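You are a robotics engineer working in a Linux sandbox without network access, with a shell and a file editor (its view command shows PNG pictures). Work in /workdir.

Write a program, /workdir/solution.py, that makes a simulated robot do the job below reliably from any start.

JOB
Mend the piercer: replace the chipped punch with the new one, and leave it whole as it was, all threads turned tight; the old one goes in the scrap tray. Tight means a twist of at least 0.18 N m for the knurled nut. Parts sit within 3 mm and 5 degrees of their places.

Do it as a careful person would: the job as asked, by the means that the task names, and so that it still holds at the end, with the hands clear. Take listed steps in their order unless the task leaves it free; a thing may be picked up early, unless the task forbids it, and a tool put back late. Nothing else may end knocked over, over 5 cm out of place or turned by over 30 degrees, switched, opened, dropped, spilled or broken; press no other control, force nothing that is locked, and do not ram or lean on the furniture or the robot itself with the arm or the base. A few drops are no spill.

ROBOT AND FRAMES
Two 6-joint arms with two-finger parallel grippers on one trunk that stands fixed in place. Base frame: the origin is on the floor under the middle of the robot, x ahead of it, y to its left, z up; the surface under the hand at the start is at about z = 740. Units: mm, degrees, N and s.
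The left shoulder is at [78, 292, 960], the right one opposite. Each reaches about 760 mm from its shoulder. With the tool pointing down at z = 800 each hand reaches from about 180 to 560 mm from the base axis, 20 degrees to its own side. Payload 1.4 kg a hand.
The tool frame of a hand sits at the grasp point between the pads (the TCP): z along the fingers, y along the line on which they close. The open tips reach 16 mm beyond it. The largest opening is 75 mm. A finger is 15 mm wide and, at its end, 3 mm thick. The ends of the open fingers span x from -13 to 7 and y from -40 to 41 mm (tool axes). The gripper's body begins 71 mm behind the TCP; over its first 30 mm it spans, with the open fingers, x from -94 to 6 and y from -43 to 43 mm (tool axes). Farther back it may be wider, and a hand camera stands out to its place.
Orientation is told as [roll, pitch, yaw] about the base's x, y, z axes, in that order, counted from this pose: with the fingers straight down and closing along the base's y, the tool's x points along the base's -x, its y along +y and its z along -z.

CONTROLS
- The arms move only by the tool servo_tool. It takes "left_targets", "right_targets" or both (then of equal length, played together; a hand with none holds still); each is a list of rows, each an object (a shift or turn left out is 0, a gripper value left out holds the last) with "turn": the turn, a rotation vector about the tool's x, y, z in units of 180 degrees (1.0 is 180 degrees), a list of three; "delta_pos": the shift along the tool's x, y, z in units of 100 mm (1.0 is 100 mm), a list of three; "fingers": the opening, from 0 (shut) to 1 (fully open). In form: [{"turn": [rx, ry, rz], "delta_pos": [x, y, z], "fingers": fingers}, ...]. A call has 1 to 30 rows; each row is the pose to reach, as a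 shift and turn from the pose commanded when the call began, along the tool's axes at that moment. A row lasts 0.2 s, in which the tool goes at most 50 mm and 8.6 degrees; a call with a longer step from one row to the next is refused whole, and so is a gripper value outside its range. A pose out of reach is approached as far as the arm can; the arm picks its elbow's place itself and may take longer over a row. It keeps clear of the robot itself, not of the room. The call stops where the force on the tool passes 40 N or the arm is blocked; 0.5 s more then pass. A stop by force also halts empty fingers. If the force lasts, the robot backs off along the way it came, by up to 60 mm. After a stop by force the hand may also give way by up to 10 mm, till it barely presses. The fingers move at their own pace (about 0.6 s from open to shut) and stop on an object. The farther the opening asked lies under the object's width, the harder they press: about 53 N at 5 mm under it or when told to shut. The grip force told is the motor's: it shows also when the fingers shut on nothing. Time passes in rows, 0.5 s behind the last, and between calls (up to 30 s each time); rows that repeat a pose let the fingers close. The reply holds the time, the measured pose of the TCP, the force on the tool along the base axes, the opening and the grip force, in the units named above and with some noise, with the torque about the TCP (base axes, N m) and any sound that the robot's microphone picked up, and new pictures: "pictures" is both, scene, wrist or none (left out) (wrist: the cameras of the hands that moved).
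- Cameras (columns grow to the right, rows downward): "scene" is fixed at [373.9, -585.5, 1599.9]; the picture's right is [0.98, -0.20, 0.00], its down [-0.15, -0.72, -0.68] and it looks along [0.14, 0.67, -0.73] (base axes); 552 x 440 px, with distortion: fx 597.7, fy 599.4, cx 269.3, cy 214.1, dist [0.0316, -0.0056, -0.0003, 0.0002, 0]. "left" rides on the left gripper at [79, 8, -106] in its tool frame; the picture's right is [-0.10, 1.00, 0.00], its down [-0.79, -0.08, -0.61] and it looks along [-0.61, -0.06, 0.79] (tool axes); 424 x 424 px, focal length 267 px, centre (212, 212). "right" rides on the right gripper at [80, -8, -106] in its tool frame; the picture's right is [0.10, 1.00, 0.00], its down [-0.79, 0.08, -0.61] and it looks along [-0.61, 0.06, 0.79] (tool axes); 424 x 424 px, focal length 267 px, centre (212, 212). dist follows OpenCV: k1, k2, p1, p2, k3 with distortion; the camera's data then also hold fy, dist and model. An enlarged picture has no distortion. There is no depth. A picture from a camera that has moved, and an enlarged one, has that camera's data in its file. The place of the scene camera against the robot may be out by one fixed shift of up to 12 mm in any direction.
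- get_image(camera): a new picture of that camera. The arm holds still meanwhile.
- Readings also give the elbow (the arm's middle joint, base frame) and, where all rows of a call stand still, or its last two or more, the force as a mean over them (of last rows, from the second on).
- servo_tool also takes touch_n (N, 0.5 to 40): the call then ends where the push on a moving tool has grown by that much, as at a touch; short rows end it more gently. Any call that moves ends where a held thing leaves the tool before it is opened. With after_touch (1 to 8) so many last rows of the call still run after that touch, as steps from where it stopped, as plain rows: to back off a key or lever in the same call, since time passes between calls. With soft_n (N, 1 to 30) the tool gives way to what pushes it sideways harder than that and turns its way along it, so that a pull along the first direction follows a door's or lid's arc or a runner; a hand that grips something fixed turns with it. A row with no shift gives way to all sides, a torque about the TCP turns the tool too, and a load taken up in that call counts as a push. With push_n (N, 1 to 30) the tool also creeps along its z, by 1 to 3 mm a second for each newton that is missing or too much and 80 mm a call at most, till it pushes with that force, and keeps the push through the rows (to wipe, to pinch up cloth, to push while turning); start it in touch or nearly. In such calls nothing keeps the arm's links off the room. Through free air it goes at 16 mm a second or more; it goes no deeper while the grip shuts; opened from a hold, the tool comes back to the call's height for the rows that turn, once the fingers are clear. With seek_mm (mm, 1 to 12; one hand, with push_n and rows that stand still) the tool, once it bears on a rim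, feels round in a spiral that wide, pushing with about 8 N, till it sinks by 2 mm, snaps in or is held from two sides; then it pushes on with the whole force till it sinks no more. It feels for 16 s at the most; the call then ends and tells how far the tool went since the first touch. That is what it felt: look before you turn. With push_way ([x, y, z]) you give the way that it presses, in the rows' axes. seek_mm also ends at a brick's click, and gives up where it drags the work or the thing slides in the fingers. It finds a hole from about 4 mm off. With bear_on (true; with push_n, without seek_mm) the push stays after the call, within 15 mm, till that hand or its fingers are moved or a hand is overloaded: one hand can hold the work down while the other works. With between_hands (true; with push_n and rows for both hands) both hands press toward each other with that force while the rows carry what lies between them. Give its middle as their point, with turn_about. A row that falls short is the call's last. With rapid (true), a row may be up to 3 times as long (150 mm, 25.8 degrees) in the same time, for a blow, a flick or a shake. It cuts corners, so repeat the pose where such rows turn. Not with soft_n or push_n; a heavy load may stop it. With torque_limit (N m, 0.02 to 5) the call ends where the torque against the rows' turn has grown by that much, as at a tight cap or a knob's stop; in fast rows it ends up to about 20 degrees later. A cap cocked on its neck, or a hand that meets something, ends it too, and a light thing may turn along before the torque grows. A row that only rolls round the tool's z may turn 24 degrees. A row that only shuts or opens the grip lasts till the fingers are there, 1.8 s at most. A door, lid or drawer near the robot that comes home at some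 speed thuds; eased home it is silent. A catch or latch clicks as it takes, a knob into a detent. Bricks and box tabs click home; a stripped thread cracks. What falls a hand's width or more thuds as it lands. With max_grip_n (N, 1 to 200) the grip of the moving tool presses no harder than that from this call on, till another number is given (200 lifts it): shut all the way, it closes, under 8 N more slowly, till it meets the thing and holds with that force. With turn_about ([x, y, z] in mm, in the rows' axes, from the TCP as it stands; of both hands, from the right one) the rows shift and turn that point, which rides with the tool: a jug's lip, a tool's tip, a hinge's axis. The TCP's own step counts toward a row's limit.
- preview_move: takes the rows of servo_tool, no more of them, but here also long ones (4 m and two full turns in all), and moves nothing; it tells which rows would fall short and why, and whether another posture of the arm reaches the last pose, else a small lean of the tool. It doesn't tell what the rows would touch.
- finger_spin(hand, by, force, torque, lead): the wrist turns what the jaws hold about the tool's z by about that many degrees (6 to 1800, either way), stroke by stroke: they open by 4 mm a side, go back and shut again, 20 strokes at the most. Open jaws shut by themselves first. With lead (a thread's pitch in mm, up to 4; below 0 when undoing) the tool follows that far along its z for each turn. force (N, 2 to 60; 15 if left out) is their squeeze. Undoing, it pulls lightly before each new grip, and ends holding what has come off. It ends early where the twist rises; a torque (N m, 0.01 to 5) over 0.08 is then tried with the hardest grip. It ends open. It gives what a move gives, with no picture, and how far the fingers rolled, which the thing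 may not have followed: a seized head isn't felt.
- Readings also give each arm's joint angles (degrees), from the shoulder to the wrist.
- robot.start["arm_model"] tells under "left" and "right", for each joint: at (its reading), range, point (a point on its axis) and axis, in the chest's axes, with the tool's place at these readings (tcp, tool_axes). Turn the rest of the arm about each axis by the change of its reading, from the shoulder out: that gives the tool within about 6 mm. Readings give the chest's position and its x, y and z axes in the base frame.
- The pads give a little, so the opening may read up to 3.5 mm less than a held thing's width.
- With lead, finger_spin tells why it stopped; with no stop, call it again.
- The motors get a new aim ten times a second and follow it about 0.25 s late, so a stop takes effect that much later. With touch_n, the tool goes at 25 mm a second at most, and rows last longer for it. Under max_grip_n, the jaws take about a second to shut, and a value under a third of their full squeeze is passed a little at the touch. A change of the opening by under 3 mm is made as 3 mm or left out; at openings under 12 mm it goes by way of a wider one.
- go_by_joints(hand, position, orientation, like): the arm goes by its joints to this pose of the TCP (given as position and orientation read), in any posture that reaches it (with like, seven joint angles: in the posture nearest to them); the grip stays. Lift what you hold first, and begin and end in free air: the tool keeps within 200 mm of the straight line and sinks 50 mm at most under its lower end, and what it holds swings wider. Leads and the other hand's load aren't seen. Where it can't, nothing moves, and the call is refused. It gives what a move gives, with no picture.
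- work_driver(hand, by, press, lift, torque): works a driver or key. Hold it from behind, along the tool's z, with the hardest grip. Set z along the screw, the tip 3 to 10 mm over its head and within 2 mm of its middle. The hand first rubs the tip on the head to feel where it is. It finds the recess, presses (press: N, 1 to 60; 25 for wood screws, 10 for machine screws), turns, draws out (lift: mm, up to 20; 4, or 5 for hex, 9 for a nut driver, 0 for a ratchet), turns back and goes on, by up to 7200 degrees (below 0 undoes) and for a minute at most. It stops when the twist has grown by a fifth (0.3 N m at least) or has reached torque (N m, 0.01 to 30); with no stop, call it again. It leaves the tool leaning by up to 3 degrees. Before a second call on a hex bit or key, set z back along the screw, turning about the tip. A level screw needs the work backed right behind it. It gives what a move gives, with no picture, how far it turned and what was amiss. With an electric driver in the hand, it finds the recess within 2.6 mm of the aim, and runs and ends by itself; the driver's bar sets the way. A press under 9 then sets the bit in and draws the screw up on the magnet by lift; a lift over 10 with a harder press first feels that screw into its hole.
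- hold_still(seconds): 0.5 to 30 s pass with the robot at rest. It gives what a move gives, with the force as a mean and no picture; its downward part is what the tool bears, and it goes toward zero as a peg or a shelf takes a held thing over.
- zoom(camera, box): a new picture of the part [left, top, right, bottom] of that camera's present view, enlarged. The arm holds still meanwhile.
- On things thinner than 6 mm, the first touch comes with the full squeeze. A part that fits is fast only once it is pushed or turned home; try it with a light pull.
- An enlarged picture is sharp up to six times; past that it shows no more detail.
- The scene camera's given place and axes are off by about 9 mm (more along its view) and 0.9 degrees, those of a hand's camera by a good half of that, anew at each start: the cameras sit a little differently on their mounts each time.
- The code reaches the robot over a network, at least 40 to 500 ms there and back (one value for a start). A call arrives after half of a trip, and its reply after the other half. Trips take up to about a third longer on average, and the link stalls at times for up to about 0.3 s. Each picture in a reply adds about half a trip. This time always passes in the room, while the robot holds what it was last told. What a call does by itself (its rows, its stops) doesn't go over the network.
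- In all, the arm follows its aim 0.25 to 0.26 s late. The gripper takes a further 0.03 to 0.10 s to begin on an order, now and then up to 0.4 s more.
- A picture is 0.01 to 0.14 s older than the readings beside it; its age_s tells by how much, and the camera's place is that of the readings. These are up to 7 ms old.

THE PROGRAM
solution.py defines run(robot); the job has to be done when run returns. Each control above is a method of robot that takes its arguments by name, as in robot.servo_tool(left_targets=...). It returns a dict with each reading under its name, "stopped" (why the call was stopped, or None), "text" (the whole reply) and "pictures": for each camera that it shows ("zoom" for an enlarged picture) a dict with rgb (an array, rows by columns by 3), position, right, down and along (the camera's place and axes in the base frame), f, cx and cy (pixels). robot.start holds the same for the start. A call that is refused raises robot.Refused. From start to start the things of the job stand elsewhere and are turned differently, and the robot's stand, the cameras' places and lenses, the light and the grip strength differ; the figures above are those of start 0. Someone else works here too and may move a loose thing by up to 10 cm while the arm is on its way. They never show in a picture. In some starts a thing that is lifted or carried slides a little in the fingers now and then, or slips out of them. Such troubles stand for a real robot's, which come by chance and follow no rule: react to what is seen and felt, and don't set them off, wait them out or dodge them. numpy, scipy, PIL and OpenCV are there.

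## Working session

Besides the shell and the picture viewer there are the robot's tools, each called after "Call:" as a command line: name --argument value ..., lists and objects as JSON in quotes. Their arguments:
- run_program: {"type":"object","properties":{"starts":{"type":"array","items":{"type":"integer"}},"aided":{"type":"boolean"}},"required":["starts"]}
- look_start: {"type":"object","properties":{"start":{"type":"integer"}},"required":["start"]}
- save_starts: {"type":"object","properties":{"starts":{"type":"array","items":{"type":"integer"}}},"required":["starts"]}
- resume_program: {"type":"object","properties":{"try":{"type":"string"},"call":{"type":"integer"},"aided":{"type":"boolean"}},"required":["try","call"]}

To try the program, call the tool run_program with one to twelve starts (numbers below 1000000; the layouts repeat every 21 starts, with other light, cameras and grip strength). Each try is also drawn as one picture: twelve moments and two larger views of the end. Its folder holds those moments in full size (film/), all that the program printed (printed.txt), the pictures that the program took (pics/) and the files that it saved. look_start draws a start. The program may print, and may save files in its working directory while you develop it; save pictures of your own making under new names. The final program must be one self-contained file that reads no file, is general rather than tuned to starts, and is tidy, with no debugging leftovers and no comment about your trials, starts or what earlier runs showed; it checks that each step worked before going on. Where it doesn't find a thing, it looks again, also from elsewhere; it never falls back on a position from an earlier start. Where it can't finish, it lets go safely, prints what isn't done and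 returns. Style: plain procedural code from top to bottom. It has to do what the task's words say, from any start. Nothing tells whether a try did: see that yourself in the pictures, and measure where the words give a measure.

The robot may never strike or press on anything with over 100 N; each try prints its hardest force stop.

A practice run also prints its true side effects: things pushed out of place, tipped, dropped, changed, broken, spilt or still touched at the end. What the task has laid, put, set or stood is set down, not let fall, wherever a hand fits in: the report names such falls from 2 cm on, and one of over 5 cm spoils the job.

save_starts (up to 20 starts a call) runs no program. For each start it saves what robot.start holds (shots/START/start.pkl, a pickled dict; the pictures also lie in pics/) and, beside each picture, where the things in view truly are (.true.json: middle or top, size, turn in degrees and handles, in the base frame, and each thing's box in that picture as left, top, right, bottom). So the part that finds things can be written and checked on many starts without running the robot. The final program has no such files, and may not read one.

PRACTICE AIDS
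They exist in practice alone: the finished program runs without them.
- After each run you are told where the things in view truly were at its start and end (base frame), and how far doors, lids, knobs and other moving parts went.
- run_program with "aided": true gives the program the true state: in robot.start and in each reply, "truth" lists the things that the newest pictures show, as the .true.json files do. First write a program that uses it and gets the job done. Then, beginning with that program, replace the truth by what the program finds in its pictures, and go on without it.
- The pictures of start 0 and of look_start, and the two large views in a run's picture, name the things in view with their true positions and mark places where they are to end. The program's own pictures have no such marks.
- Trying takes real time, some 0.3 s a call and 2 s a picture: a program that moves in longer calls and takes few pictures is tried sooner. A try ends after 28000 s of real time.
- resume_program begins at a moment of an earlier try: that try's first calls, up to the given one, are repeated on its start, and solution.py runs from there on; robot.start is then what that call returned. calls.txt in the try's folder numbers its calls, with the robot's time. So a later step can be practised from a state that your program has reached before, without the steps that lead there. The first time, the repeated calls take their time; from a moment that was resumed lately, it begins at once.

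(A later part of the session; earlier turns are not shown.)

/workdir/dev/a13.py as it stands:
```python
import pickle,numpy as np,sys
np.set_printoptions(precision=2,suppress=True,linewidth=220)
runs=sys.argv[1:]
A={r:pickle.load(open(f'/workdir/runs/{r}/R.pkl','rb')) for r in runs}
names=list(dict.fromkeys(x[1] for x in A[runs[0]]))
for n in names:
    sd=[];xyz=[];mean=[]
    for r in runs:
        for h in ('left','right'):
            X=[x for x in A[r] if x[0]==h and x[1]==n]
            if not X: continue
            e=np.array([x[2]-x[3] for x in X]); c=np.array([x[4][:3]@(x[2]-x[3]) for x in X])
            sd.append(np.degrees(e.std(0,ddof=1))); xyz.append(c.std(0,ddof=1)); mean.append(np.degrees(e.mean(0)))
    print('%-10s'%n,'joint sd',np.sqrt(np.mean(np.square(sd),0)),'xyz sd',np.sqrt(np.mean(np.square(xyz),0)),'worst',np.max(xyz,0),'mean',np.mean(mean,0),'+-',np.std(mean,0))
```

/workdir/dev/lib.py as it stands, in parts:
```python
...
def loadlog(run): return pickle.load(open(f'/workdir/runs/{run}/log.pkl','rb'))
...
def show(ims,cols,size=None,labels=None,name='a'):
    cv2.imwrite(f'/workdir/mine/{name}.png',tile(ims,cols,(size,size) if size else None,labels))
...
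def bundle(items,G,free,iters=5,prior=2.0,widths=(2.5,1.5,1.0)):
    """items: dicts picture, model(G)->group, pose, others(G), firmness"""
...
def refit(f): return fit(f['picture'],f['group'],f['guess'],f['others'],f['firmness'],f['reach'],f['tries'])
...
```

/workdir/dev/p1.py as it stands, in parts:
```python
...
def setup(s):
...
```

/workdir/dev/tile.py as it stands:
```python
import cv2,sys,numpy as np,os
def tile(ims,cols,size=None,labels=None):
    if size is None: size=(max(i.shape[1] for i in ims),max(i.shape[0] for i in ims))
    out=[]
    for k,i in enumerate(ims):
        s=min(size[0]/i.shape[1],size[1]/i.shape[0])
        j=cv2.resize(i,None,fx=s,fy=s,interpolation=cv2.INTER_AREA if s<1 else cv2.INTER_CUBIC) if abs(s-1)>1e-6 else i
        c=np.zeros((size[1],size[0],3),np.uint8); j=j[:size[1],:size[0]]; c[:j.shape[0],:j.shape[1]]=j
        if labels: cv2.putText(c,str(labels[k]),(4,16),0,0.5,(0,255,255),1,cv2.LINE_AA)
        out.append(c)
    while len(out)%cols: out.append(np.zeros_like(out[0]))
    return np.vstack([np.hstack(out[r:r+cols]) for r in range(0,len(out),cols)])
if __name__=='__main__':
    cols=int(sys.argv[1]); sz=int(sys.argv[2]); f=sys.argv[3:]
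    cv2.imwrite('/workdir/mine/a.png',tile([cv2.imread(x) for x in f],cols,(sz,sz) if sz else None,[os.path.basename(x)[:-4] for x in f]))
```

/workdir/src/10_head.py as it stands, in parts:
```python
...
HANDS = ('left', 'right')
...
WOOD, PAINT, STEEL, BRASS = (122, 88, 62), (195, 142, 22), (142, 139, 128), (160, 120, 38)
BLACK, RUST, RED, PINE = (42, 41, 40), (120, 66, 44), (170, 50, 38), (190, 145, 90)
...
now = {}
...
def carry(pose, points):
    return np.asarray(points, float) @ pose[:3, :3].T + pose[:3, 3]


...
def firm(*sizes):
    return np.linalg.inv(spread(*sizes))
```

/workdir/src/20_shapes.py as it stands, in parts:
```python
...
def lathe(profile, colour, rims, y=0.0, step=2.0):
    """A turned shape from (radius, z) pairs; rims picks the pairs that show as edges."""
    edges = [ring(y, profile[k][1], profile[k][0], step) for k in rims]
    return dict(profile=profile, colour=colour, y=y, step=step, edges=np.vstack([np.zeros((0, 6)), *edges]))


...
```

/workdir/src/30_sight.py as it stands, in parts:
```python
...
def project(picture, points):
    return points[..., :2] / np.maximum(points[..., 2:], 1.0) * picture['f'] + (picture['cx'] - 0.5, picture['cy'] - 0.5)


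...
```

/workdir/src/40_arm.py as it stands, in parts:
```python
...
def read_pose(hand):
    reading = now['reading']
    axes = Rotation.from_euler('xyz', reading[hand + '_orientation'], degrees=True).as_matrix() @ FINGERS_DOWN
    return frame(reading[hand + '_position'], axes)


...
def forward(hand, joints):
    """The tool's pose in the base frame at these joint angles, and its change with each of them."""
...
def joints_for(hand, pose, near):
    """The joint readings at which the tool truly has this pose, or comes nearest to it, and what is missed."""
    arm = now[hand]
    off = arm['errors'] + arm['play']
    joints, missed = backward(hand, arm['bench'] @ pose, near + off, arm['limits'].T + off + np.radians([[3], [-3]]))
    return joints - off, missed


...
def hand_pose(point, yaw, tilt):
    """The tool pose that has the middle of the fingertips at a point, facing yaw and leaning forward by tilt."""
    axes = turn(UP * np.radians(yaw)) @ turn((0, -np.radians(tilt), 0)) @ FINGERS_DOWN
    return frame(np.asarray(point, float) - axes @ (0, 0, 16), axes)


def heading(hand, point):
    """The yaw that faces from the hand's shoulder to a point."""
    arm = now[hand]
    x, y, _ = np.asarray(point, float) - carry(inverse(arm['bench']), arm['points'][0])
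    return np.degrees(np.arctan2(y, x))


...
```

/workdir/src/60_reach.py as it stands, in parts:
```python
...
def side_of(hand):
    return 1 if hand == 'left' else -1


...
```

```bash
cd /workdir && python3 dev/a13.py 021_start0 021_start19; cat runs/021_start19/log.txt | cut -c1-150 | head -12
cat > dev/a14.py <<'E'
exec(open('/workdir/dev/lib.py').read())
L=loadlog(sys.argv[1])['log']; a,b=int(sys.argv[2]),int(sys.argv[3]); hand=sys.argv[4]
for k in range(a,b):
    n,kw,r=L[k-1]
    if n!='servo_tool' or r[hand+'_gripper_width']>30: continue
    now['reading']=r; z=read_pose(hand)[:3,2]; T=np.array(r[hand+'_wrist_torque'])
    print(k,kw,'w',r[hand+'_gripper_width'],'grip',r[hand+'_finger_force'],'Tz %.2f  Ttool %.2f'%(T[2],-T@z),'F',r[hand+'_force'],'q3 %.0f q6 %.0f'%(r[hand+'_joint angles'][3],r[hand+'_joint angles'][6]))
E
python3 dev/a14.py 019_start0 765 812 right; python3 dev/a14.py 019_start0 600 630 left
```

```text
j0.3_20    joint sd [0.05 1.3  2.96 1.5  0.06 0.1 ] xyz sd [1.56 1.24 4.02] worst [1.96 1.29 4.12] mean [ 0.28 -1.6   4.03 -1.99  0.5   0.3 ] +- [0.   3.22 6.78 3.45 0.08 0.07]
j0.6_20    joint sd [0.05 2.8  6.02 2.92 0.14 0.11] xyz sd [2.55 1.42 5.38] worst [2.56 1.49 5.97] mean [ 0.27  0.62 -0.45  0.29  0.52  0.35] +- [0.03 0.72 1.57 0.84 0.03 0.07]
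z3_20      joint sd [0.51 1.73 1.94 1.48 0.52 0.46] xyz sd [3.94 3.49 9.7 ] worst [ 5.09  4.21 11.9 ] mean [ 1.69  1.43  0.3  -1.34  1.59  1.75] +- [0.14 0.1  0.63 0.3  0.11 0.16]
z6_20      joint sd [0.21 0.66 0.95 0.49 0.12 0.21] xyz sd [2.45 1.99 4.56] worst [2.68 2.22 4.88] mean [ 2.14  0.87  0.97 -2.54  2.2   2.39] +- [0.02 1.09 2.   0.75 0.1  0.05]
z12_20     joint sd [0.21 0.54 0.81 0.48 0.18 0.16] xyz sd [1.79 1.99 3.63] worst [1.9  2.34 3.99] mean [ 1.88  1.45  0.79 -2.56  2.26  2.  ] +- [0.04 1.23 2.62 0.81 0.05 0.09]
j0.3_50    joint sd [0.07 0.21 0.31 0.18 0.15 0.11] xyz sd [0.61 0.57 1.54] worst [0.69 0.68 1.7 ] mean [ 0.3   1.01 -0.2  -0.08  0.53  0.39] +- [0.01 0.09 0.2  0.11 0.02 0.05]
j0.6_50    joint sd [0.1  0.29 0.43 0.26 0.13 0.24] xyz sd [0.85 0.76 1.58] worst [0.87 0.79 1.78] mean [ 0.28  0.92  0.03 -0.34  0.57  0.46] +- [0.01 0.02 0.05 0.07 0.06 0.12]
z3_50      joint sd [0.09 0.38 0.49 0.37 0.15 0.09] xyz sd [0.74 0.66 3.48] worst [0.9  0.68 3.86] mean [ 0.26 -0.27  0.23 -0.54  0.58  0.4 ] +- [0.03 0.21 0.04 0.1  0.02 0.01]
z6_50      joint sd [0.07 0.17 0.34 0.26 0.16 0.14] xyz sd [0.83 0.49 2.  ] worst [0.99 0.64 2.  ] mean [ 0.24 -0.47  0.14 -0.51  0.57  0.38] +- [0.03 0.32 0.14 0.11 0.02 0.02]
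z12_50     joint sd [0.1  0.23 0.63 0.45 0.17 0.12] xyz sd [0.94 0.8  3.44] worst [1.27 0.83 4.62] mean [ 0.26 -0.84  0.69 -0.86  0.53  0.38] +- [0.04 0.25 0.11 0.07 0.01 0.11]
j0.3_80    joint sd [0.09 0.09 0.21 0.2  0.15 0.14] xyz sd [0.56 0.54 0.98] worst [0.62 0.63 1.  ] mean [ 0.29  0.87  0.25 -0.43  0.57  0.42] +- [0.04 0.06 0.1  0.1  0.14 0.16]
j0.6_80    joint sd [0.09 0.13 0.29 0.26 0.12 0.1 ] xyz sd [0.72 0.66 1.13] worst [0.74 0.81 1.14] mean [ 0.28  0.81  0.4  -0.59  0.52  0.42] +- [0.   0.05 0.   0.05 0.02 0.  ]
z3_80      joint sd [0.1  0.11 0.2  0.25 0.2  0.13] xyz sd [0.73 0.4  0.85] worst [0.73 0.44 0.93] mean [ 0.29  0.85  0.48 -0.66  0.61  0.37] +- [0.01 0.07 0.   0.04 0.   0.08]
z6_80      joint sd [0.08 0.14 0.25 0.24 0.09 0.09] xyz sd [0.6  0.72 0.8 ] worst [0.75 0.81 1.03] mean [ 0.26  0.84  0.38 -0.58  0.55  0.41] +- [0.04 0.08 0.12 0.06 0.06 0.13]
z12_80     joint sd [0.1  0.21 0.31 0.2  0.19 0.12] xyz sd [0.6  0.77 0.71] worst [0.73 0.94 0.88] mean [ 0.24  0.98  0.33 -0.47  0.49  0.37] +- [0.01 0.04 0.04 0.07 0.01 0.07]
[1 t1 w1] agree [ 0.  -0.1  0. ] [ 0.  -0.1  0. ]
[3 t5 w3] agree [0.  0.1 0. ] [0.1 0.1 0. ]
[5 t10 w6] agree [ 1.3 -1.   2.1] [5.28 0.54 9.72]
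[5 t10 w6] left [ 34.38  72.15  17.    78.03  85.61 -19.45]
[7 t17 w10] j0.3 creep [ 0.02 -0.26  1.18 -0.49 -0.03  0.09]
[15 t49 w29] j0.6 creep [ 0.    0.28 -0.68  0.3  -0.03  0.01]
[22 t67 w40] TEXT ["left hand out of reach, approached as far as the arm can: row 1 (row 1: the arm can't take that pose from this posture; short by 1
[23 t71 w42] z3 creep [-0.03 -0.76  0.   -0.32  0.01  0.05]
[24 t71 w43] TEXT ["left hand out of reach, approached as far as the arm can: row 1 (row 1: the arm can't take that pose from this posture; short by 2
[25 t72 w43] TEXT ["left hand out of reach, approached as far as the arm can: row 1 (row 1: the arm can't take that pose from this posture; short by 8
[26 t73 w44] TEXT ["left hand out of reach, approached as far as the arm can: row 1 (row 1: the arm can't take that pose from this posture; short by 6
[27 t74 w45] TEXT ["left hand out of reach, approached as far as the arm can: row 1 (row 1: the arm can't take that pose from this posture; short by 6
766 {'max_grip_n': 25} w 24.8 grip 25.6 Tz 0.01  Ttool -0.00 F [3.0, 1.5, 2.5] q3 47 q6 -68
767 {} w 24.5 grip 25.4 Tz 0.08  Ttool 0.04 F [0.6, -0.5, -1.0] q3 46 q6 75
772 {'max_grip_n': 25} w 25.0 grip 20.8 Tz 0.03  Ttool 0.02 F [-2.0, -0.2, 0.5] q3 46 q6 -67
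773 {} w 25.0 grip 25.6 Tz 0.07  Ttool 0.02 F [-2.8, -3.8, -1.9] q3 46 q6 75
778 {'max_grip_n': 25} w 25.0 grip 25.7 Tz -0.04  Ttool -0.05 F [-2.5, -1.5, 2.6] q3 47 q6 -68
779 {} w 25.0 grip 24.7 Tz 0.07  Ttool 0.09 F [-3.6, -1.7, -1.1] q3 48 q6 75
784 {'max_grip_n': 25} w 24.8 grip 20.7 Tz 0.08  Ttool 0.07 F [-2.5, -0.7, 3.1] q3 46 q6 -67
785 {} w 24.8 grip 20.9 Tz 0.01  Ttool -0.07 F [-4.7, -5.4, -0.6] q3 47 q6 75
790 {'max_grip_n': 25} w 25.0 grip 25.5 Tz -0.02  Ttool 0.00 F [-1.6, -0.8, -0.1] q3 48 q6 -67
791 {} w 25.0 grip 24.9 Tz 0.03  Ttool 0.07 F [-2.7, -1.9, -0.5] q3 46 q6 75
796 {'max_grip_n': 25} w 25.0 grip 25.1 Tz -0.03  Ttool 0.00 F [-2.4, -1.2, 0.5] q3 47 q6 -67
797 {} w 24.5 grip 23.7 Tz 0.12  Ttool 0.03 F [-2.1, -3.4, -1.1] q3 46 q6 74
802 {'max_grip_n': 200} w 24.5 grip 52.6 Tz 0.01  Ttool 0.02 F [1.0, 1.5, 3.1] q3 45 q6 -67
803 {} w 24.8 grip 52.9 Tz 0.29  Ttool 0.21 F [3.2, 1.5, -1.8] q3 50 q6 -62
804 {} w 24.8 grip 53.0 Tz 0.30  Ttool 0.28 F [3.1, 2.3, -1.9] q3 53 q6 -56
805 {} w 24.5 grip 53.4 Tz 0.18  Ttool 0.13 F [3.0, 1.2, -0.5] q3 56 q6 -49
806 {} w 24.2 grip 53.0 Tz 0.22  Ttool 0.13 F [4.4, 1.5, -1.2] q3 59 q6 -43
807 {} w 24.2 grip 52.4 Tz 0.37  Ttool 0.35 F [2.4, 1.4, -2.4] q3 61 q6 -38
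808 {} w 24.2 grip 53.1 Tz 0.46  Ttool 0.40 F [4.9, 2.4, -3.8] q3 63 q6 -33
600 {'max_grip_n': 25} w 24.8 grip 20.9 Tz -0.05  Ttool -0.05 F [0.1, 0.0, 2.8] q3 70 q6 85
601 {} w 24.8 grip 20.7 Tz 0.06  Ttool 0.08 F [1.9, -1.3, 0.3] q3 70 q6 -89
606 {'max_grip_n': 25} w 24.5 grip 20.8 Tz -0.02  Ttool -0.02 F [1.0, 0.3, 3.6] q3 70 q6 84
607 {} w 24.5 grip 21.1 Tz 0.06  Ttool 0.09 F [1.5, -0.5, 0.3] q3 70 q6 -89
612 {'max_grip_n': 25} w 24.5 grip 20.2 Tz 0.01  Ttool 0.01 F [1.8, -0.9, 2.2] q3 70 q6 85
613 {} w 24.5 grip 21.1 Tz 0.07  Ttool 0.06 F [1.2, -1.2, -1.6] q3 70 q6 -88
618 {'max_grip_n': 25} w 24.8 grip 20.8 Tz -0.04  Ttool -0.04 F [-1.8, -0.2, 0.9] q3 70 q6 84
619 {} w 24.8 grip 22.2 Tz 0.09  Ttool 0.09 F [0.4, -0.1, -0.4] q3 70 q6 -88
624 {'max_grip_n': 200} w 24.5 grip 53.6 Tz -0.01  Ttool -0.01 F [-1.8, -0.3, 1.8] q3 70 q6 84
625 {} w 24.2 grip 53.3 Tz 0.18  Ttool 0.17 F [-0.9, 1.1, -0.3] q3 70 q6 80
626 {} w 24.2 grip 53.2 Tz 0.45  Ttool 0.46 F [-5.1, 2.5, -0.5] q3 68 q6 74
```

```bash
cd /workdir && cat > dev/k1.py <<'E'
exec(open('/workdir/dev/p1.py').read().split("if __name__")[0])
setup(0); hand='left'
for pt,yawoff in (((0,0,45),0),((0,0,45),-60),((50,0,45),0),((-100,0,10),0)):
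  for tilt in (10,15,20,25,30,35,40):
    pose=hand_pose(pt,heading(hand,pt)+yawoff,tilt)
    q,m=joints_for(hand,pose,np.radians([30,50,65,50,90,0])); J=forward(hand,q)[1]
    print(pt,yawoff,tilt,np.degrees(q).round(),'m%.0f'%m,'dq/10mm down',np.degrees(np.linalg.solve(J,[0,0,-10,0,0,0])))
print(np.degrees(now['left']['limits']))
E
python3 dev/k1.py; grep gauge runs/019_start0/all.txt | awk '{printf "%s ", $3} END {print ""}'; grep gauge runs/019_start19/all.txt | awk '{printf "%s ", $3} END {print ""}'; grep gauge runs/019_start2/all.txt | awk '{printf "%s ", $3} END {print ""}'
```

```text
(0, 0, 45) 0 10 [28. 59. 53. 57. 90. -0.] m0 dq/10mm down [-0.    0.52  1.31 -1.83  0.   -0.  ]
(0, 0, 45) 0 15 [28. 53. 66. 46. 90. -0.] m0 dq/10mm down [ 0.    0.7   1.04 -1.74  0.    0.  ]
(0, 0, 45) 0 20 [28. 47. 76. 36. 90. -0.] m0 dq/10mm down [-0.    0.84  0.9  -1.73 -0.    0.  ]
(0, 0, 45) 0 25 [28. 43. 86. 26. 90. -0.] m0 dq/10mm down [-0.    0.96  0.79 -1.75 -0.   -0.  ]
(0, 0, 45) 0 30 [28. 39. 94. 17. 90. -0.] m0 dq/10mm down [ 0.    1.08  0.7  -1.78  0.   -0.  ]
(0, 0, 45) 0 35 [ 28.  36. 101.   7.  90.  -0.] m0 dq/10mm down [ 0.    1.21  0.62 -1.83 -0.    0.  ]
(0, 0, 45) 0 40 [ 28.  34. 108.  -2.  90.  -0.] m0 dq/10mm down [-0.    1.35  0.53 -1.88  0.   -0.  ]
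(0, 0, 45) -60 10 [ 29.  59.  53.  63.  81. -58.] m0 dq/10mm down [-0.    0.51  1.33 -1.84 -0.    0.  ]
(0, 0, 45) -60 15 [ 27.  56.  60.  57.  77. -60.] m0 dq/10mm down [-0.    0.61  1.17 -1.78  0.   -0.  ]
(0, 0, 45) -60 20 [ 25.  53.  65.  52.  72. -61.] m0 dq/10mm down [-0.    0.69  1.05 -1.75  0.   -0.  ]
(0, 0, 45) -60 25 [ 24.  51.  70.  47.  68. -62.] m0 dq/10mm down [-0.    0.77  0.96 -1.73 -0.   -0.  ]
(0, 0, 45) -60 30 [ 22.  49.  75.  43.  63. -62.] m0 dq/10mm down [ 0.    0.84  0.87 -1.71 -0.    0.  ]
(0, 0, 45) -60 35 [ 20.  47.  79.  39.  58. -63.] m0 dq/10mm down [-0.    0.91  0.78 -1.7  -0.    0.  ]
(0, 0, 45) -60 40 [ 19.  46.  82.  35.  53. -63.] m0 dq/10mm down [-0.    0.98  0.7  -1.68 -0.   -0.  ]
(50, 0, 45) 0 10 [25. 76. 17. 75. 90. -0.] m75 dq/10mm down [-0.   -7.07 16.68 -9.61 -0.    0.  ]
(50, 0, 45) 0 15 [25. 69. 35. 61. 90. -0.] m0 dq/10mm down [-0.    0.    2.27 -2.27  0.   -0.  ]
(50, 0, 45) 0 20 [25. 59. 54. 47. 90. -0.] m0 dq/10mm down [-0.    0.56  1.23 -1.79 -0.    0.  ]
(50, 0, 45) 0 25 [25. 53. 67. 35. 90. -0.] m0 dq/10mm down [ 0.    0.76  0.94 -1.7   0.   -0.  ]
(50, 0, 45) 0 30 [25. 49. 77. 24. 90. -0.] m0 dq/10mm down [-0.    0.91  0.78 -1.68 -0.    0.  ]
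(50, 0, 45) 0 35 [25. 45. 86. 14. 90. -0.] m0 dq/10mm down [-0.    1.04  0.65 -1.69 -0.   -0.  ]
(50, 0, 45) 0 40 [25. 42. 94.  4. 90. -0.] m0 dq/10mm down [-0.    1.17  0.54 -1.71  0.   -0.  ]
(-100, 0, 10) 0 10 [34. 42. 94. 34. 90. -0.] m0 dq/10mm down [ 0.    1.17  0.54 -1.71 -0.    0.  ]
(-100, 0, 10) 0 15 [ 34.  38. 101.  26.  90.  -0.] m0 dq/10mm down [-0.    1.27  0.52 -1.79 -0.   -0.  ]
(-100, 0, 10) 0 20 [ 34.  35. 108.  17.  90.  -0.] m0 dq/10mm down [ 0.    1.38  0.5  -1.88  0.    0.  ]
(-100, 0, 10) 0 25 [ 34.  32. 115.   8.  90.  -0.] m0 dq/10mm down [ 0.    1.51  0.46 -1.97 -0.    0.  ]
(-100, 0, 10) 0 30 [ 34.  29. 121.  -1.  90.  -0.] m0 dq/10mm down [-0.    1.67  0.41 -2.08 -0.   -0.  ]
(-100, 0, 10) 0 35 [ 34.  28. 127. -10.  90.  -0.] m0 dq/10mm down [ 0.    1.85  0.35 -2.2   0.   -0.  ]
(-100, 0, 10) 0 40 [ 34.  27. 133. -20.  90.  -0.] m0 dq/10mm down [-0.    2.06  0.26 -2.32 -0.    0.  ]
[[-148.  173.]
 [ -88.  118.]
 [  14.  175.]
 [ -88.   88.]
 [   2.  178.]
 [-118.  118.]]
29.89 30.13 30.53 30.99 31.35 31.76 32.22 32.61 33.03 33.48 33.81 34.18 34.67 35.09 35.45 36.04 36.49 36.9 37.27 30.75 31.09 31.38 31.54 31.9 32.26 32.43 32.91 33.26 33.5 33.95 34.22 34.72 35.04 35.36 35.51 35.88 36.21 36.63 36.94 37.42 36.93 36.67 36.12 35.54 35.02 34.26 33.7 33.16 32.56 32.1 31.44 31.02 30.55 30.29 30.14 37.94 37.75 37.38 37.05 36.62 36.07 35.71 35.27 34.63 34.1 33.51 32.98 32.1 31.61 31.08 30.58 30.29 30.31 
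29.0 29.15 29.44 29.79 30.15 30.46 30.75 31.08 31.43 31.74 32.16 32.65 33.22 33.95 34.16 34.42 35.1 35.55 36.18 36.34 36.43 36.58 36.51 36.55 36.6 36.66 36.66 36.57 36.62 36.59 36.54 36.5 36.58 36.51 36.53 36.62 36.61 36.5 36.47 36.35 
29.87 30.07 30.63 31.16 31.59 32.06 32.62 33.16 33.64 34.18 34.69 35.17 35.76 36.44 36.75 36.89 36.89 37.2 30.28 30.56 30.87 31.18 31.72 32.09 32.3 32.71 33.1 33.48 33.89 34.36 34.71 35.23 35.71 36.12 36.59 36.95 37.41 
```

```bash
cd /workdir && grep -E "short|rose" runs/019_start0/all.txt | awk -F'[][]' '$2>=312 && $2<=333 || $2>=428 && $2<=456' | cut -c1-200
cat > dev/k2.py <<'E'
exec(open('/workdir/dev/p1.py').read().split("if __name__")[0])
setup(0)
for hand in HANDS:
  for tilt in (10,25):
    pose=hand_pose((0,0,45),-90*side_of(hand),tilt)
    q,m=joints_for(hand,pose,np.radians([30,50,65,50,90,0])); J=forward(hand,q)[1]
    print(hand,tilt,np.degrees(q).round(),'load',np.degrees(J[2]*5.9/1000/np.array([80,80,80,10,10,10])),'J1',J[:3,0]/57.3,'J5',J[:3,4]/57.3, 'yaw', J[5,[0,5]])
E
python3 dev/k2.py
```

```text
[312] short [-0.09  0.19  0.03 -0.17  0.09 -0.09] [ 0.  1.  1. -1. -0. -0.] sag [ 0.02 -0.47  0.12 -0.07  0.04  0.08] drag [0.26 0.94 0.34 0.55 0.43 0.45]
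[315] short [-0.17  0.14  0.46 -0.39 -0.1  -0.17] [ 0.  1.  1. -1. -0. -0.] sag [ 0.02 -0.43  0.26 -0.18  0.04  0.08] drag [0.26 0.96 0.38 0.59 0.43 0.45]
[318] short [-0.05  0.2  -0.62  0.38  0.15  0.14] [ 0.  0.  1. -1. -0. -0.] sag [ 0.02 -0.43 -0.   -0.07  0.04  0.08] drag [0.26 0.96 0.33 0.55 0.43 0.45]
[322] short [ 0.03 -1.28 -2.47  1.45  0.13  0.26] [ 0. -1. -1.  1. -0. -0.] sag [ 0.02 -1.34 -2.11  1.02  0.04  0.08] drag [0.26 1.01 0.38 0.6  0.43 0.45]
[322] rose [ -6.18   3.37 -21.42   0.02   0.04  -0.  ]
[323] short [-0.14 -0.64  1.18 -1.31  0.29 -0.28] [ 0. -1. -1.  1. -0.  0.] sag [ 0.02 -1.62 -1.29  0.07  0.04  0.08] drag [0.26 1.06 0.33 0.55 0.43 0.45]
[323] rose [-2.81 -0.93 -0.21  0.    0.02  0.  ]
[324] short [-0.06 -0.1   0.48 -0.36  0.39 -0.1 ] [ 1. -1.  1. -1.  1.  1.] sag [-0.   -1.65 -1.15 -0.04  0.16  0.05] drag [0.25 1.07 0.38 0.58 0.47 0.44]
[329] short [-0.04  0.15 -0.    0.05 -0.03 -0.03] [-0.  1.  1. -1.  0. -1.] sag [-0.   -1.61 -1.15 -0.02  0.16  0.04] drag [0.25 1.09 0.38 0.58 0.47 0.44]
[333] short [-0.01  0.6  -0.25  0.27  0.08  0.07] [ 0. -1. -1.  1.  0.  0.] sag [ 0.02 -0.19 -0.08  0.01  0.04  0.08] drag [0.25 1.04 0.4  0.61 0.47 0.44]
[333] rose [ 0.55 -0.75  2.99 -0.01 -0.01 -0.  ]
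[429] short [-0.25  0.25 -0.43  0.07 -0.04 -0.2 ] [ 0.  1.  0. -1. -0.  0.] sag [-0.04 -0.15  0.23 -0.16  0.06 -0.08] drag [0.25 0.96 0.34 0.51 0.47 0.5 ]
[432] short [-0.03  0.06 -0.04  0.12  0.12  0.12] [-0.  1.  0. -1. -0. -0.] sag [-0.04 -0.13  0.23 -0.13  0.06 -0.08] drag [0.25 0.97 0.34 0.5  0.47 0.5 ]
[436] short [ 0.16 -1.61 -1.39  0.41  0.14  0.41] [-0. -1. -1.  1. -0. -0.] sag [-0.04 -1.39 -0.8  -0.    0.06 -0.08] drag [0.25 1.02 0.39 0.54 0.47 0.5 ]
[436] rose [ -6.97   6.16 -16.51   0.02   0.04  -0.  ]
[437] short [-0.02 -0.27 -0.17 -0.44  0.46  0.06] [ 0. -1. -1.  0. -0.  0.] sag [-0.04 -1.47 -0.85 -0.    0.06 -0.08] drag [0.25 1.05 0.41 0.54 0.47 0.5 ]
[437] rose [-3.54  0.76 -2.59  0.    0.02 -0.  ]
[438] short [-0.01 -0.35 -0.74  0.38  0.47 -0.05] [-1.  1. -1.  1. -0. -1.] sag [-0.04 -1.57 -1.23  0.11  0.06 -0.09] drag [0.26 1.01 0.46 0.58 0.47 0.51]
[443] short [ 0.18 -0.5  -0.44  0.25  0.41  0.08] [ 1.  1.  1. -1.  1.  1.] sag [ 0.08 -1.93 -1.54  0.29  0.35 -0.03] drag [0.27 0.96 0.41 0.55 0.51 0.51]
[448] short [-0.07 -0.1   0.39 -0.2  -0.06 -0.05] [ 1.  1.  1. -1.  1.  1.] sag [ 0.03 -1.99 -1.26  0.14  0.31 -0.07] drag [0.27 0.95 0.45 0.57 0.51 0.51]
[453] short [-0.01  0.2  -0.62  0.32 -0.03 -0.03] [ 1.  1.  1. -1.  1.  1.] sag [ 0.03 -1.85 -1.73  0.37  0.29 -0.09] drag [0.27 0.97 0.4  0.54 0.51 0.51]
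left 10 [ 29.  59.  53.  63.  81. -61.] load [-0.   -2.01 -1.05  0.03  0.43  0.  ] J1 [-3.96 -7.7  -0.  ] J5 [1.41 2.61 0.22] yaw [-1.    0.98]
left 25 [ 24.  51.  69.  49.  67. -64.] load [-0.   -2.   -1.13 -0.87 -0.92  0.  ] J1 [-3.89 -7.7  -0.  ] J5 [ 1.26  2.66 -0.48] yaw [-1.    0.91]
right 10 [ 41.  76.  17.  71.  83. -49.] load [ 0.   -2.28 -1.2  -1.22  0.37 -0.17] J1 [-6.26  7.52  0.  ] J5 [ 1.89 -2.26  0.19] yaw [ 1.   -0.96]
right 25 [ 37.  82.  17.  72.  70. -50.] load [ 0.   -2.21 -1.11 -0.38 -0.81  0.13] J1 [-6.06  7.32  0.  ] J5 [ 1.82 -2.3  -0.42] yaw [ 1.   -0.93]
```

```bash
cd /workdir && cat > dev/v1.py <<'E'
exec(open('/workdir/dev/lib.py').read())
ims=[];lab=[]
for run in ('019_start0','019_start2','019_start18'):
    F=loadlog(run)['fits']
    for name in ('OLD_PUNCH','NEW_PUNCH'):
        X=[(i,f) for i,f in enumerate(F) if f['name']==name and f['found']['count']>30 and (f['found']['score']>0.3)]
        print(run,name,[(i,f['call'],round(f['found']['score'],2)) for i,f in X][:30])
        pick=sorted(X,key=lambda x:-x[1]['picture']['f']/x[1]['found']['pose'][2,3])[:1]+X[-1:]
        for i,f in pick:
            p=project(f['picture'],carry(f['found']['pose'],[(0,0,28)]))[0]; h=int(40*f['picture']['f']/f['found']['pose'][2,3])+6
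            im=cv2.getRectSubPix(f['picture']['rgb'][:,:,::-1].copy(),(2*h,2*h),tuple(p)); im=np.clip(im*min(3,110/np.median(im)),0,255).astype(np.uint8)
            ims.append(cv2.resize(im,(300,300),interpolation=cv2.INTER_CUBIC)); lab.append('%s %d'%(run[4:],i))
show(ims,4,300,lab)
E
python3 dev/v1.py
```

```text
019_start0 OLD_PUNCH [(141, 338, np.float64(0.6)), (143, 341, np.float64(0.67)), (145, 344, np.float64(0.59)), (147, 347, np.float64(0.61)), (149, 350, np.float64(0.52)), (151, 357, np.float64(0.58)), (154, 364, np.float64(0.42))]
019_start0 NEW_PUNCH [(22, 20, np.float64(0.68)), (71, 149, np.float64(0.69)), (156, 368, np.float64(0.58)), (158, 371, np.float64(0.46)), (160, 374, np.float64(0.47)), (162, 381, np.float64(0.55)), (164, 386, np.float64(0.7)), (166, 391, np.float64(0.65)), (168, 396, np.float64(0.69)), (170, 401, np.float64(0.68)), (172, 406, np.float64(0.66)), (174, 411, np.float64(0.65)), (176, 416, np.float64(0.77)), (178, 421, np.float64(0.89))]
019_start2 OLD_PUNCH [(139, 322, np.float64(0.74)), (141, 325, np.float64(0.6)), (143, 328, np.float64(0.61)), (145, 335, np.float64(0.45)), (147, 342, np.float64(0.31))]
019_start2 NEW_PUNCH [(13, 11, np.float64(0.62)), (14, 11, np.float64(0.62)), (15, 11, np.float64(0.62)), (16, 11, np.float64(0.61)), (26, 20, np.float64(0.73)), (163, 358, np.float64(0.69)), (166, 361, np.float64(0.73)), (172, 364, np.float64(0.69)), (175, 367, np.float64(0.74))]
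019_start18 OLD_PUNCH [(120, 279, np.float64(0.73)), (122, 282, np.float64(0.76)), (124, 285, np.float64(0.79)), (126, 292, np.float64(0.42)), (129, 299, np.float64(0.39))]
019_start18 NEW_PUNCH [(23, 20, np.float64(0.65)), (131, 302, np.float64(0.55)), (133, 305, np.float64(0.52)), (135, 308, np.float64(0.49)), (137, 315, np.float64(0.52)), (139, 320, np.float64(0.49)), (141, 325, np.float64(0.52)), (143, 330, np.float64(0.48)), (145, 336, np.float64(0.52)), (147, 343, np.float64(0.76))]
```

View /workdir/mine/a.png

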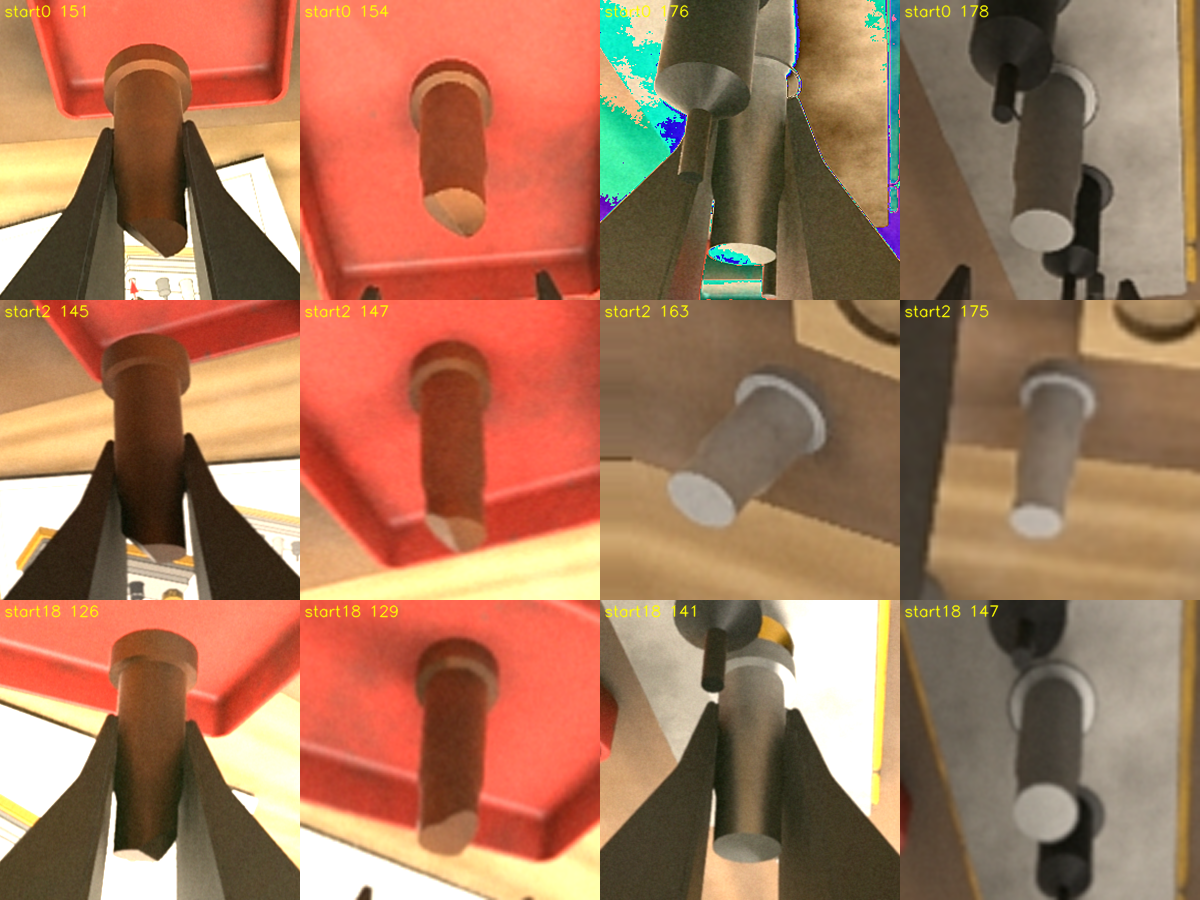

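```bash
cd /workdir && cat > dev/v2.py <<'E'
exec(open('/workdir/dev/lib.py').read())
Fs={run:loadlog(run)['fits'] for run in ('019_start0','019_start2','019_start18')}
X=[f for F in Fs.values() for f in F if f['name']=='NEW_PUNCH' and f['found']['score']>0.45]
def model(G): return [([lathe([(0,0),(G['R'],0),(G['R'],G['h']),(G['r'],G['h']),(G['r'],G['z1']),(G['t'],G['z2']),(G['t2'],56),(0,56)],STEEL,[1,2,6],step=1.5)],np.eye(4))]
items=[dict(picture=f['picture'],model=model,pose=f['found']['pose'],others=f['others'],firmness=firm(3,3,3,2,2,0.1)) for f in X]
G=bundle(items,dict(R=12,h=7.5,r=8.8,z1=44,z2=50,t=7.5,t2=7.51),['h','r','z1','z2','t','t2'],iters=5,prior=3)
O=[f for F in Fs.values() for f in F if f['name']=='OLD_PUNCH' and f['found']['score']>0.3]
for col in (RUST,(130,55,32),(125,48,28),(140,60,30)):
    s=[lathe([(0,0),(12,0),(12,G['h']),(G['r'],G['h']),(G['r'],G['z1']),(G['t'],G['z2']),(0,G['z2'])],col,[1,2],step=1.5)]
    print(col,np.array([refit({**f,'group':[(s,np.eye(4))]})['score'] for f in O]))
E
python3 dev/v2.py
```

```text
0 0.625 {'h': 7.47, 'r': 8.75, 'z1': 43.0, 'z2': 51.0, 't': 7.82, 't2': 7.71}
1 0.645 {'h': 7.47, 'r': 8.75, 'z1': 42.0, 'z2': 52.0, 't': 8.1, 't2': 7.82}
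2 0.653 {'h': 7.47, 'r': 8.76, 'z1': 41.0, 'z2': 51.0, 't': 8.43, 't2': 7.85}
3 0.658 {'h': 7.38, 'r': 8.71, 'z1': 40.0, 'z2': 52.0, 't': 8.18, 't2': 7.8}
4 0.655 {'h': 7.37, 'r': 8.7, 'z1': 39.0, 'z2': 53.0, 't': 8.06, 't2': 7.76}
sd {'h': np.float64(0.06), 'r': np.float64(0.03), 'z1': np.float64(1.8), 'z2': np.float64(1.6), 't': np.float64(0.11), 't2': np.float64(0.03)}
(120, 66, 44) [0.57 0.61 0.68 0.65 0.53 0.56 0.41 0.7  0.69 0.62 0.44 0.31 0.6  0.78 0.78 0.41 0.38]
(130, 55, 32) [0.6  0.67 0.69 0.66 0.57 0.54 0.53 0.65 0.65 0.63 0.38 0.48 0.62 0.77 0.79 0.43 0.47]
(125, 48, 28) [0.61 0.63 0.69 0.65 0.58 0.51 0.62 0.61 0.64 0.62 0.38 0.55 0.64 0.76 0.8  0.39 0.49]
(140, 60, 30) [0.61 0.67 0.69 0.66 0.59 0.5  0.57 0.64 0.62 0.62 0.34 0.48 0.61 0.76 0.79 0.39 0.44]
```

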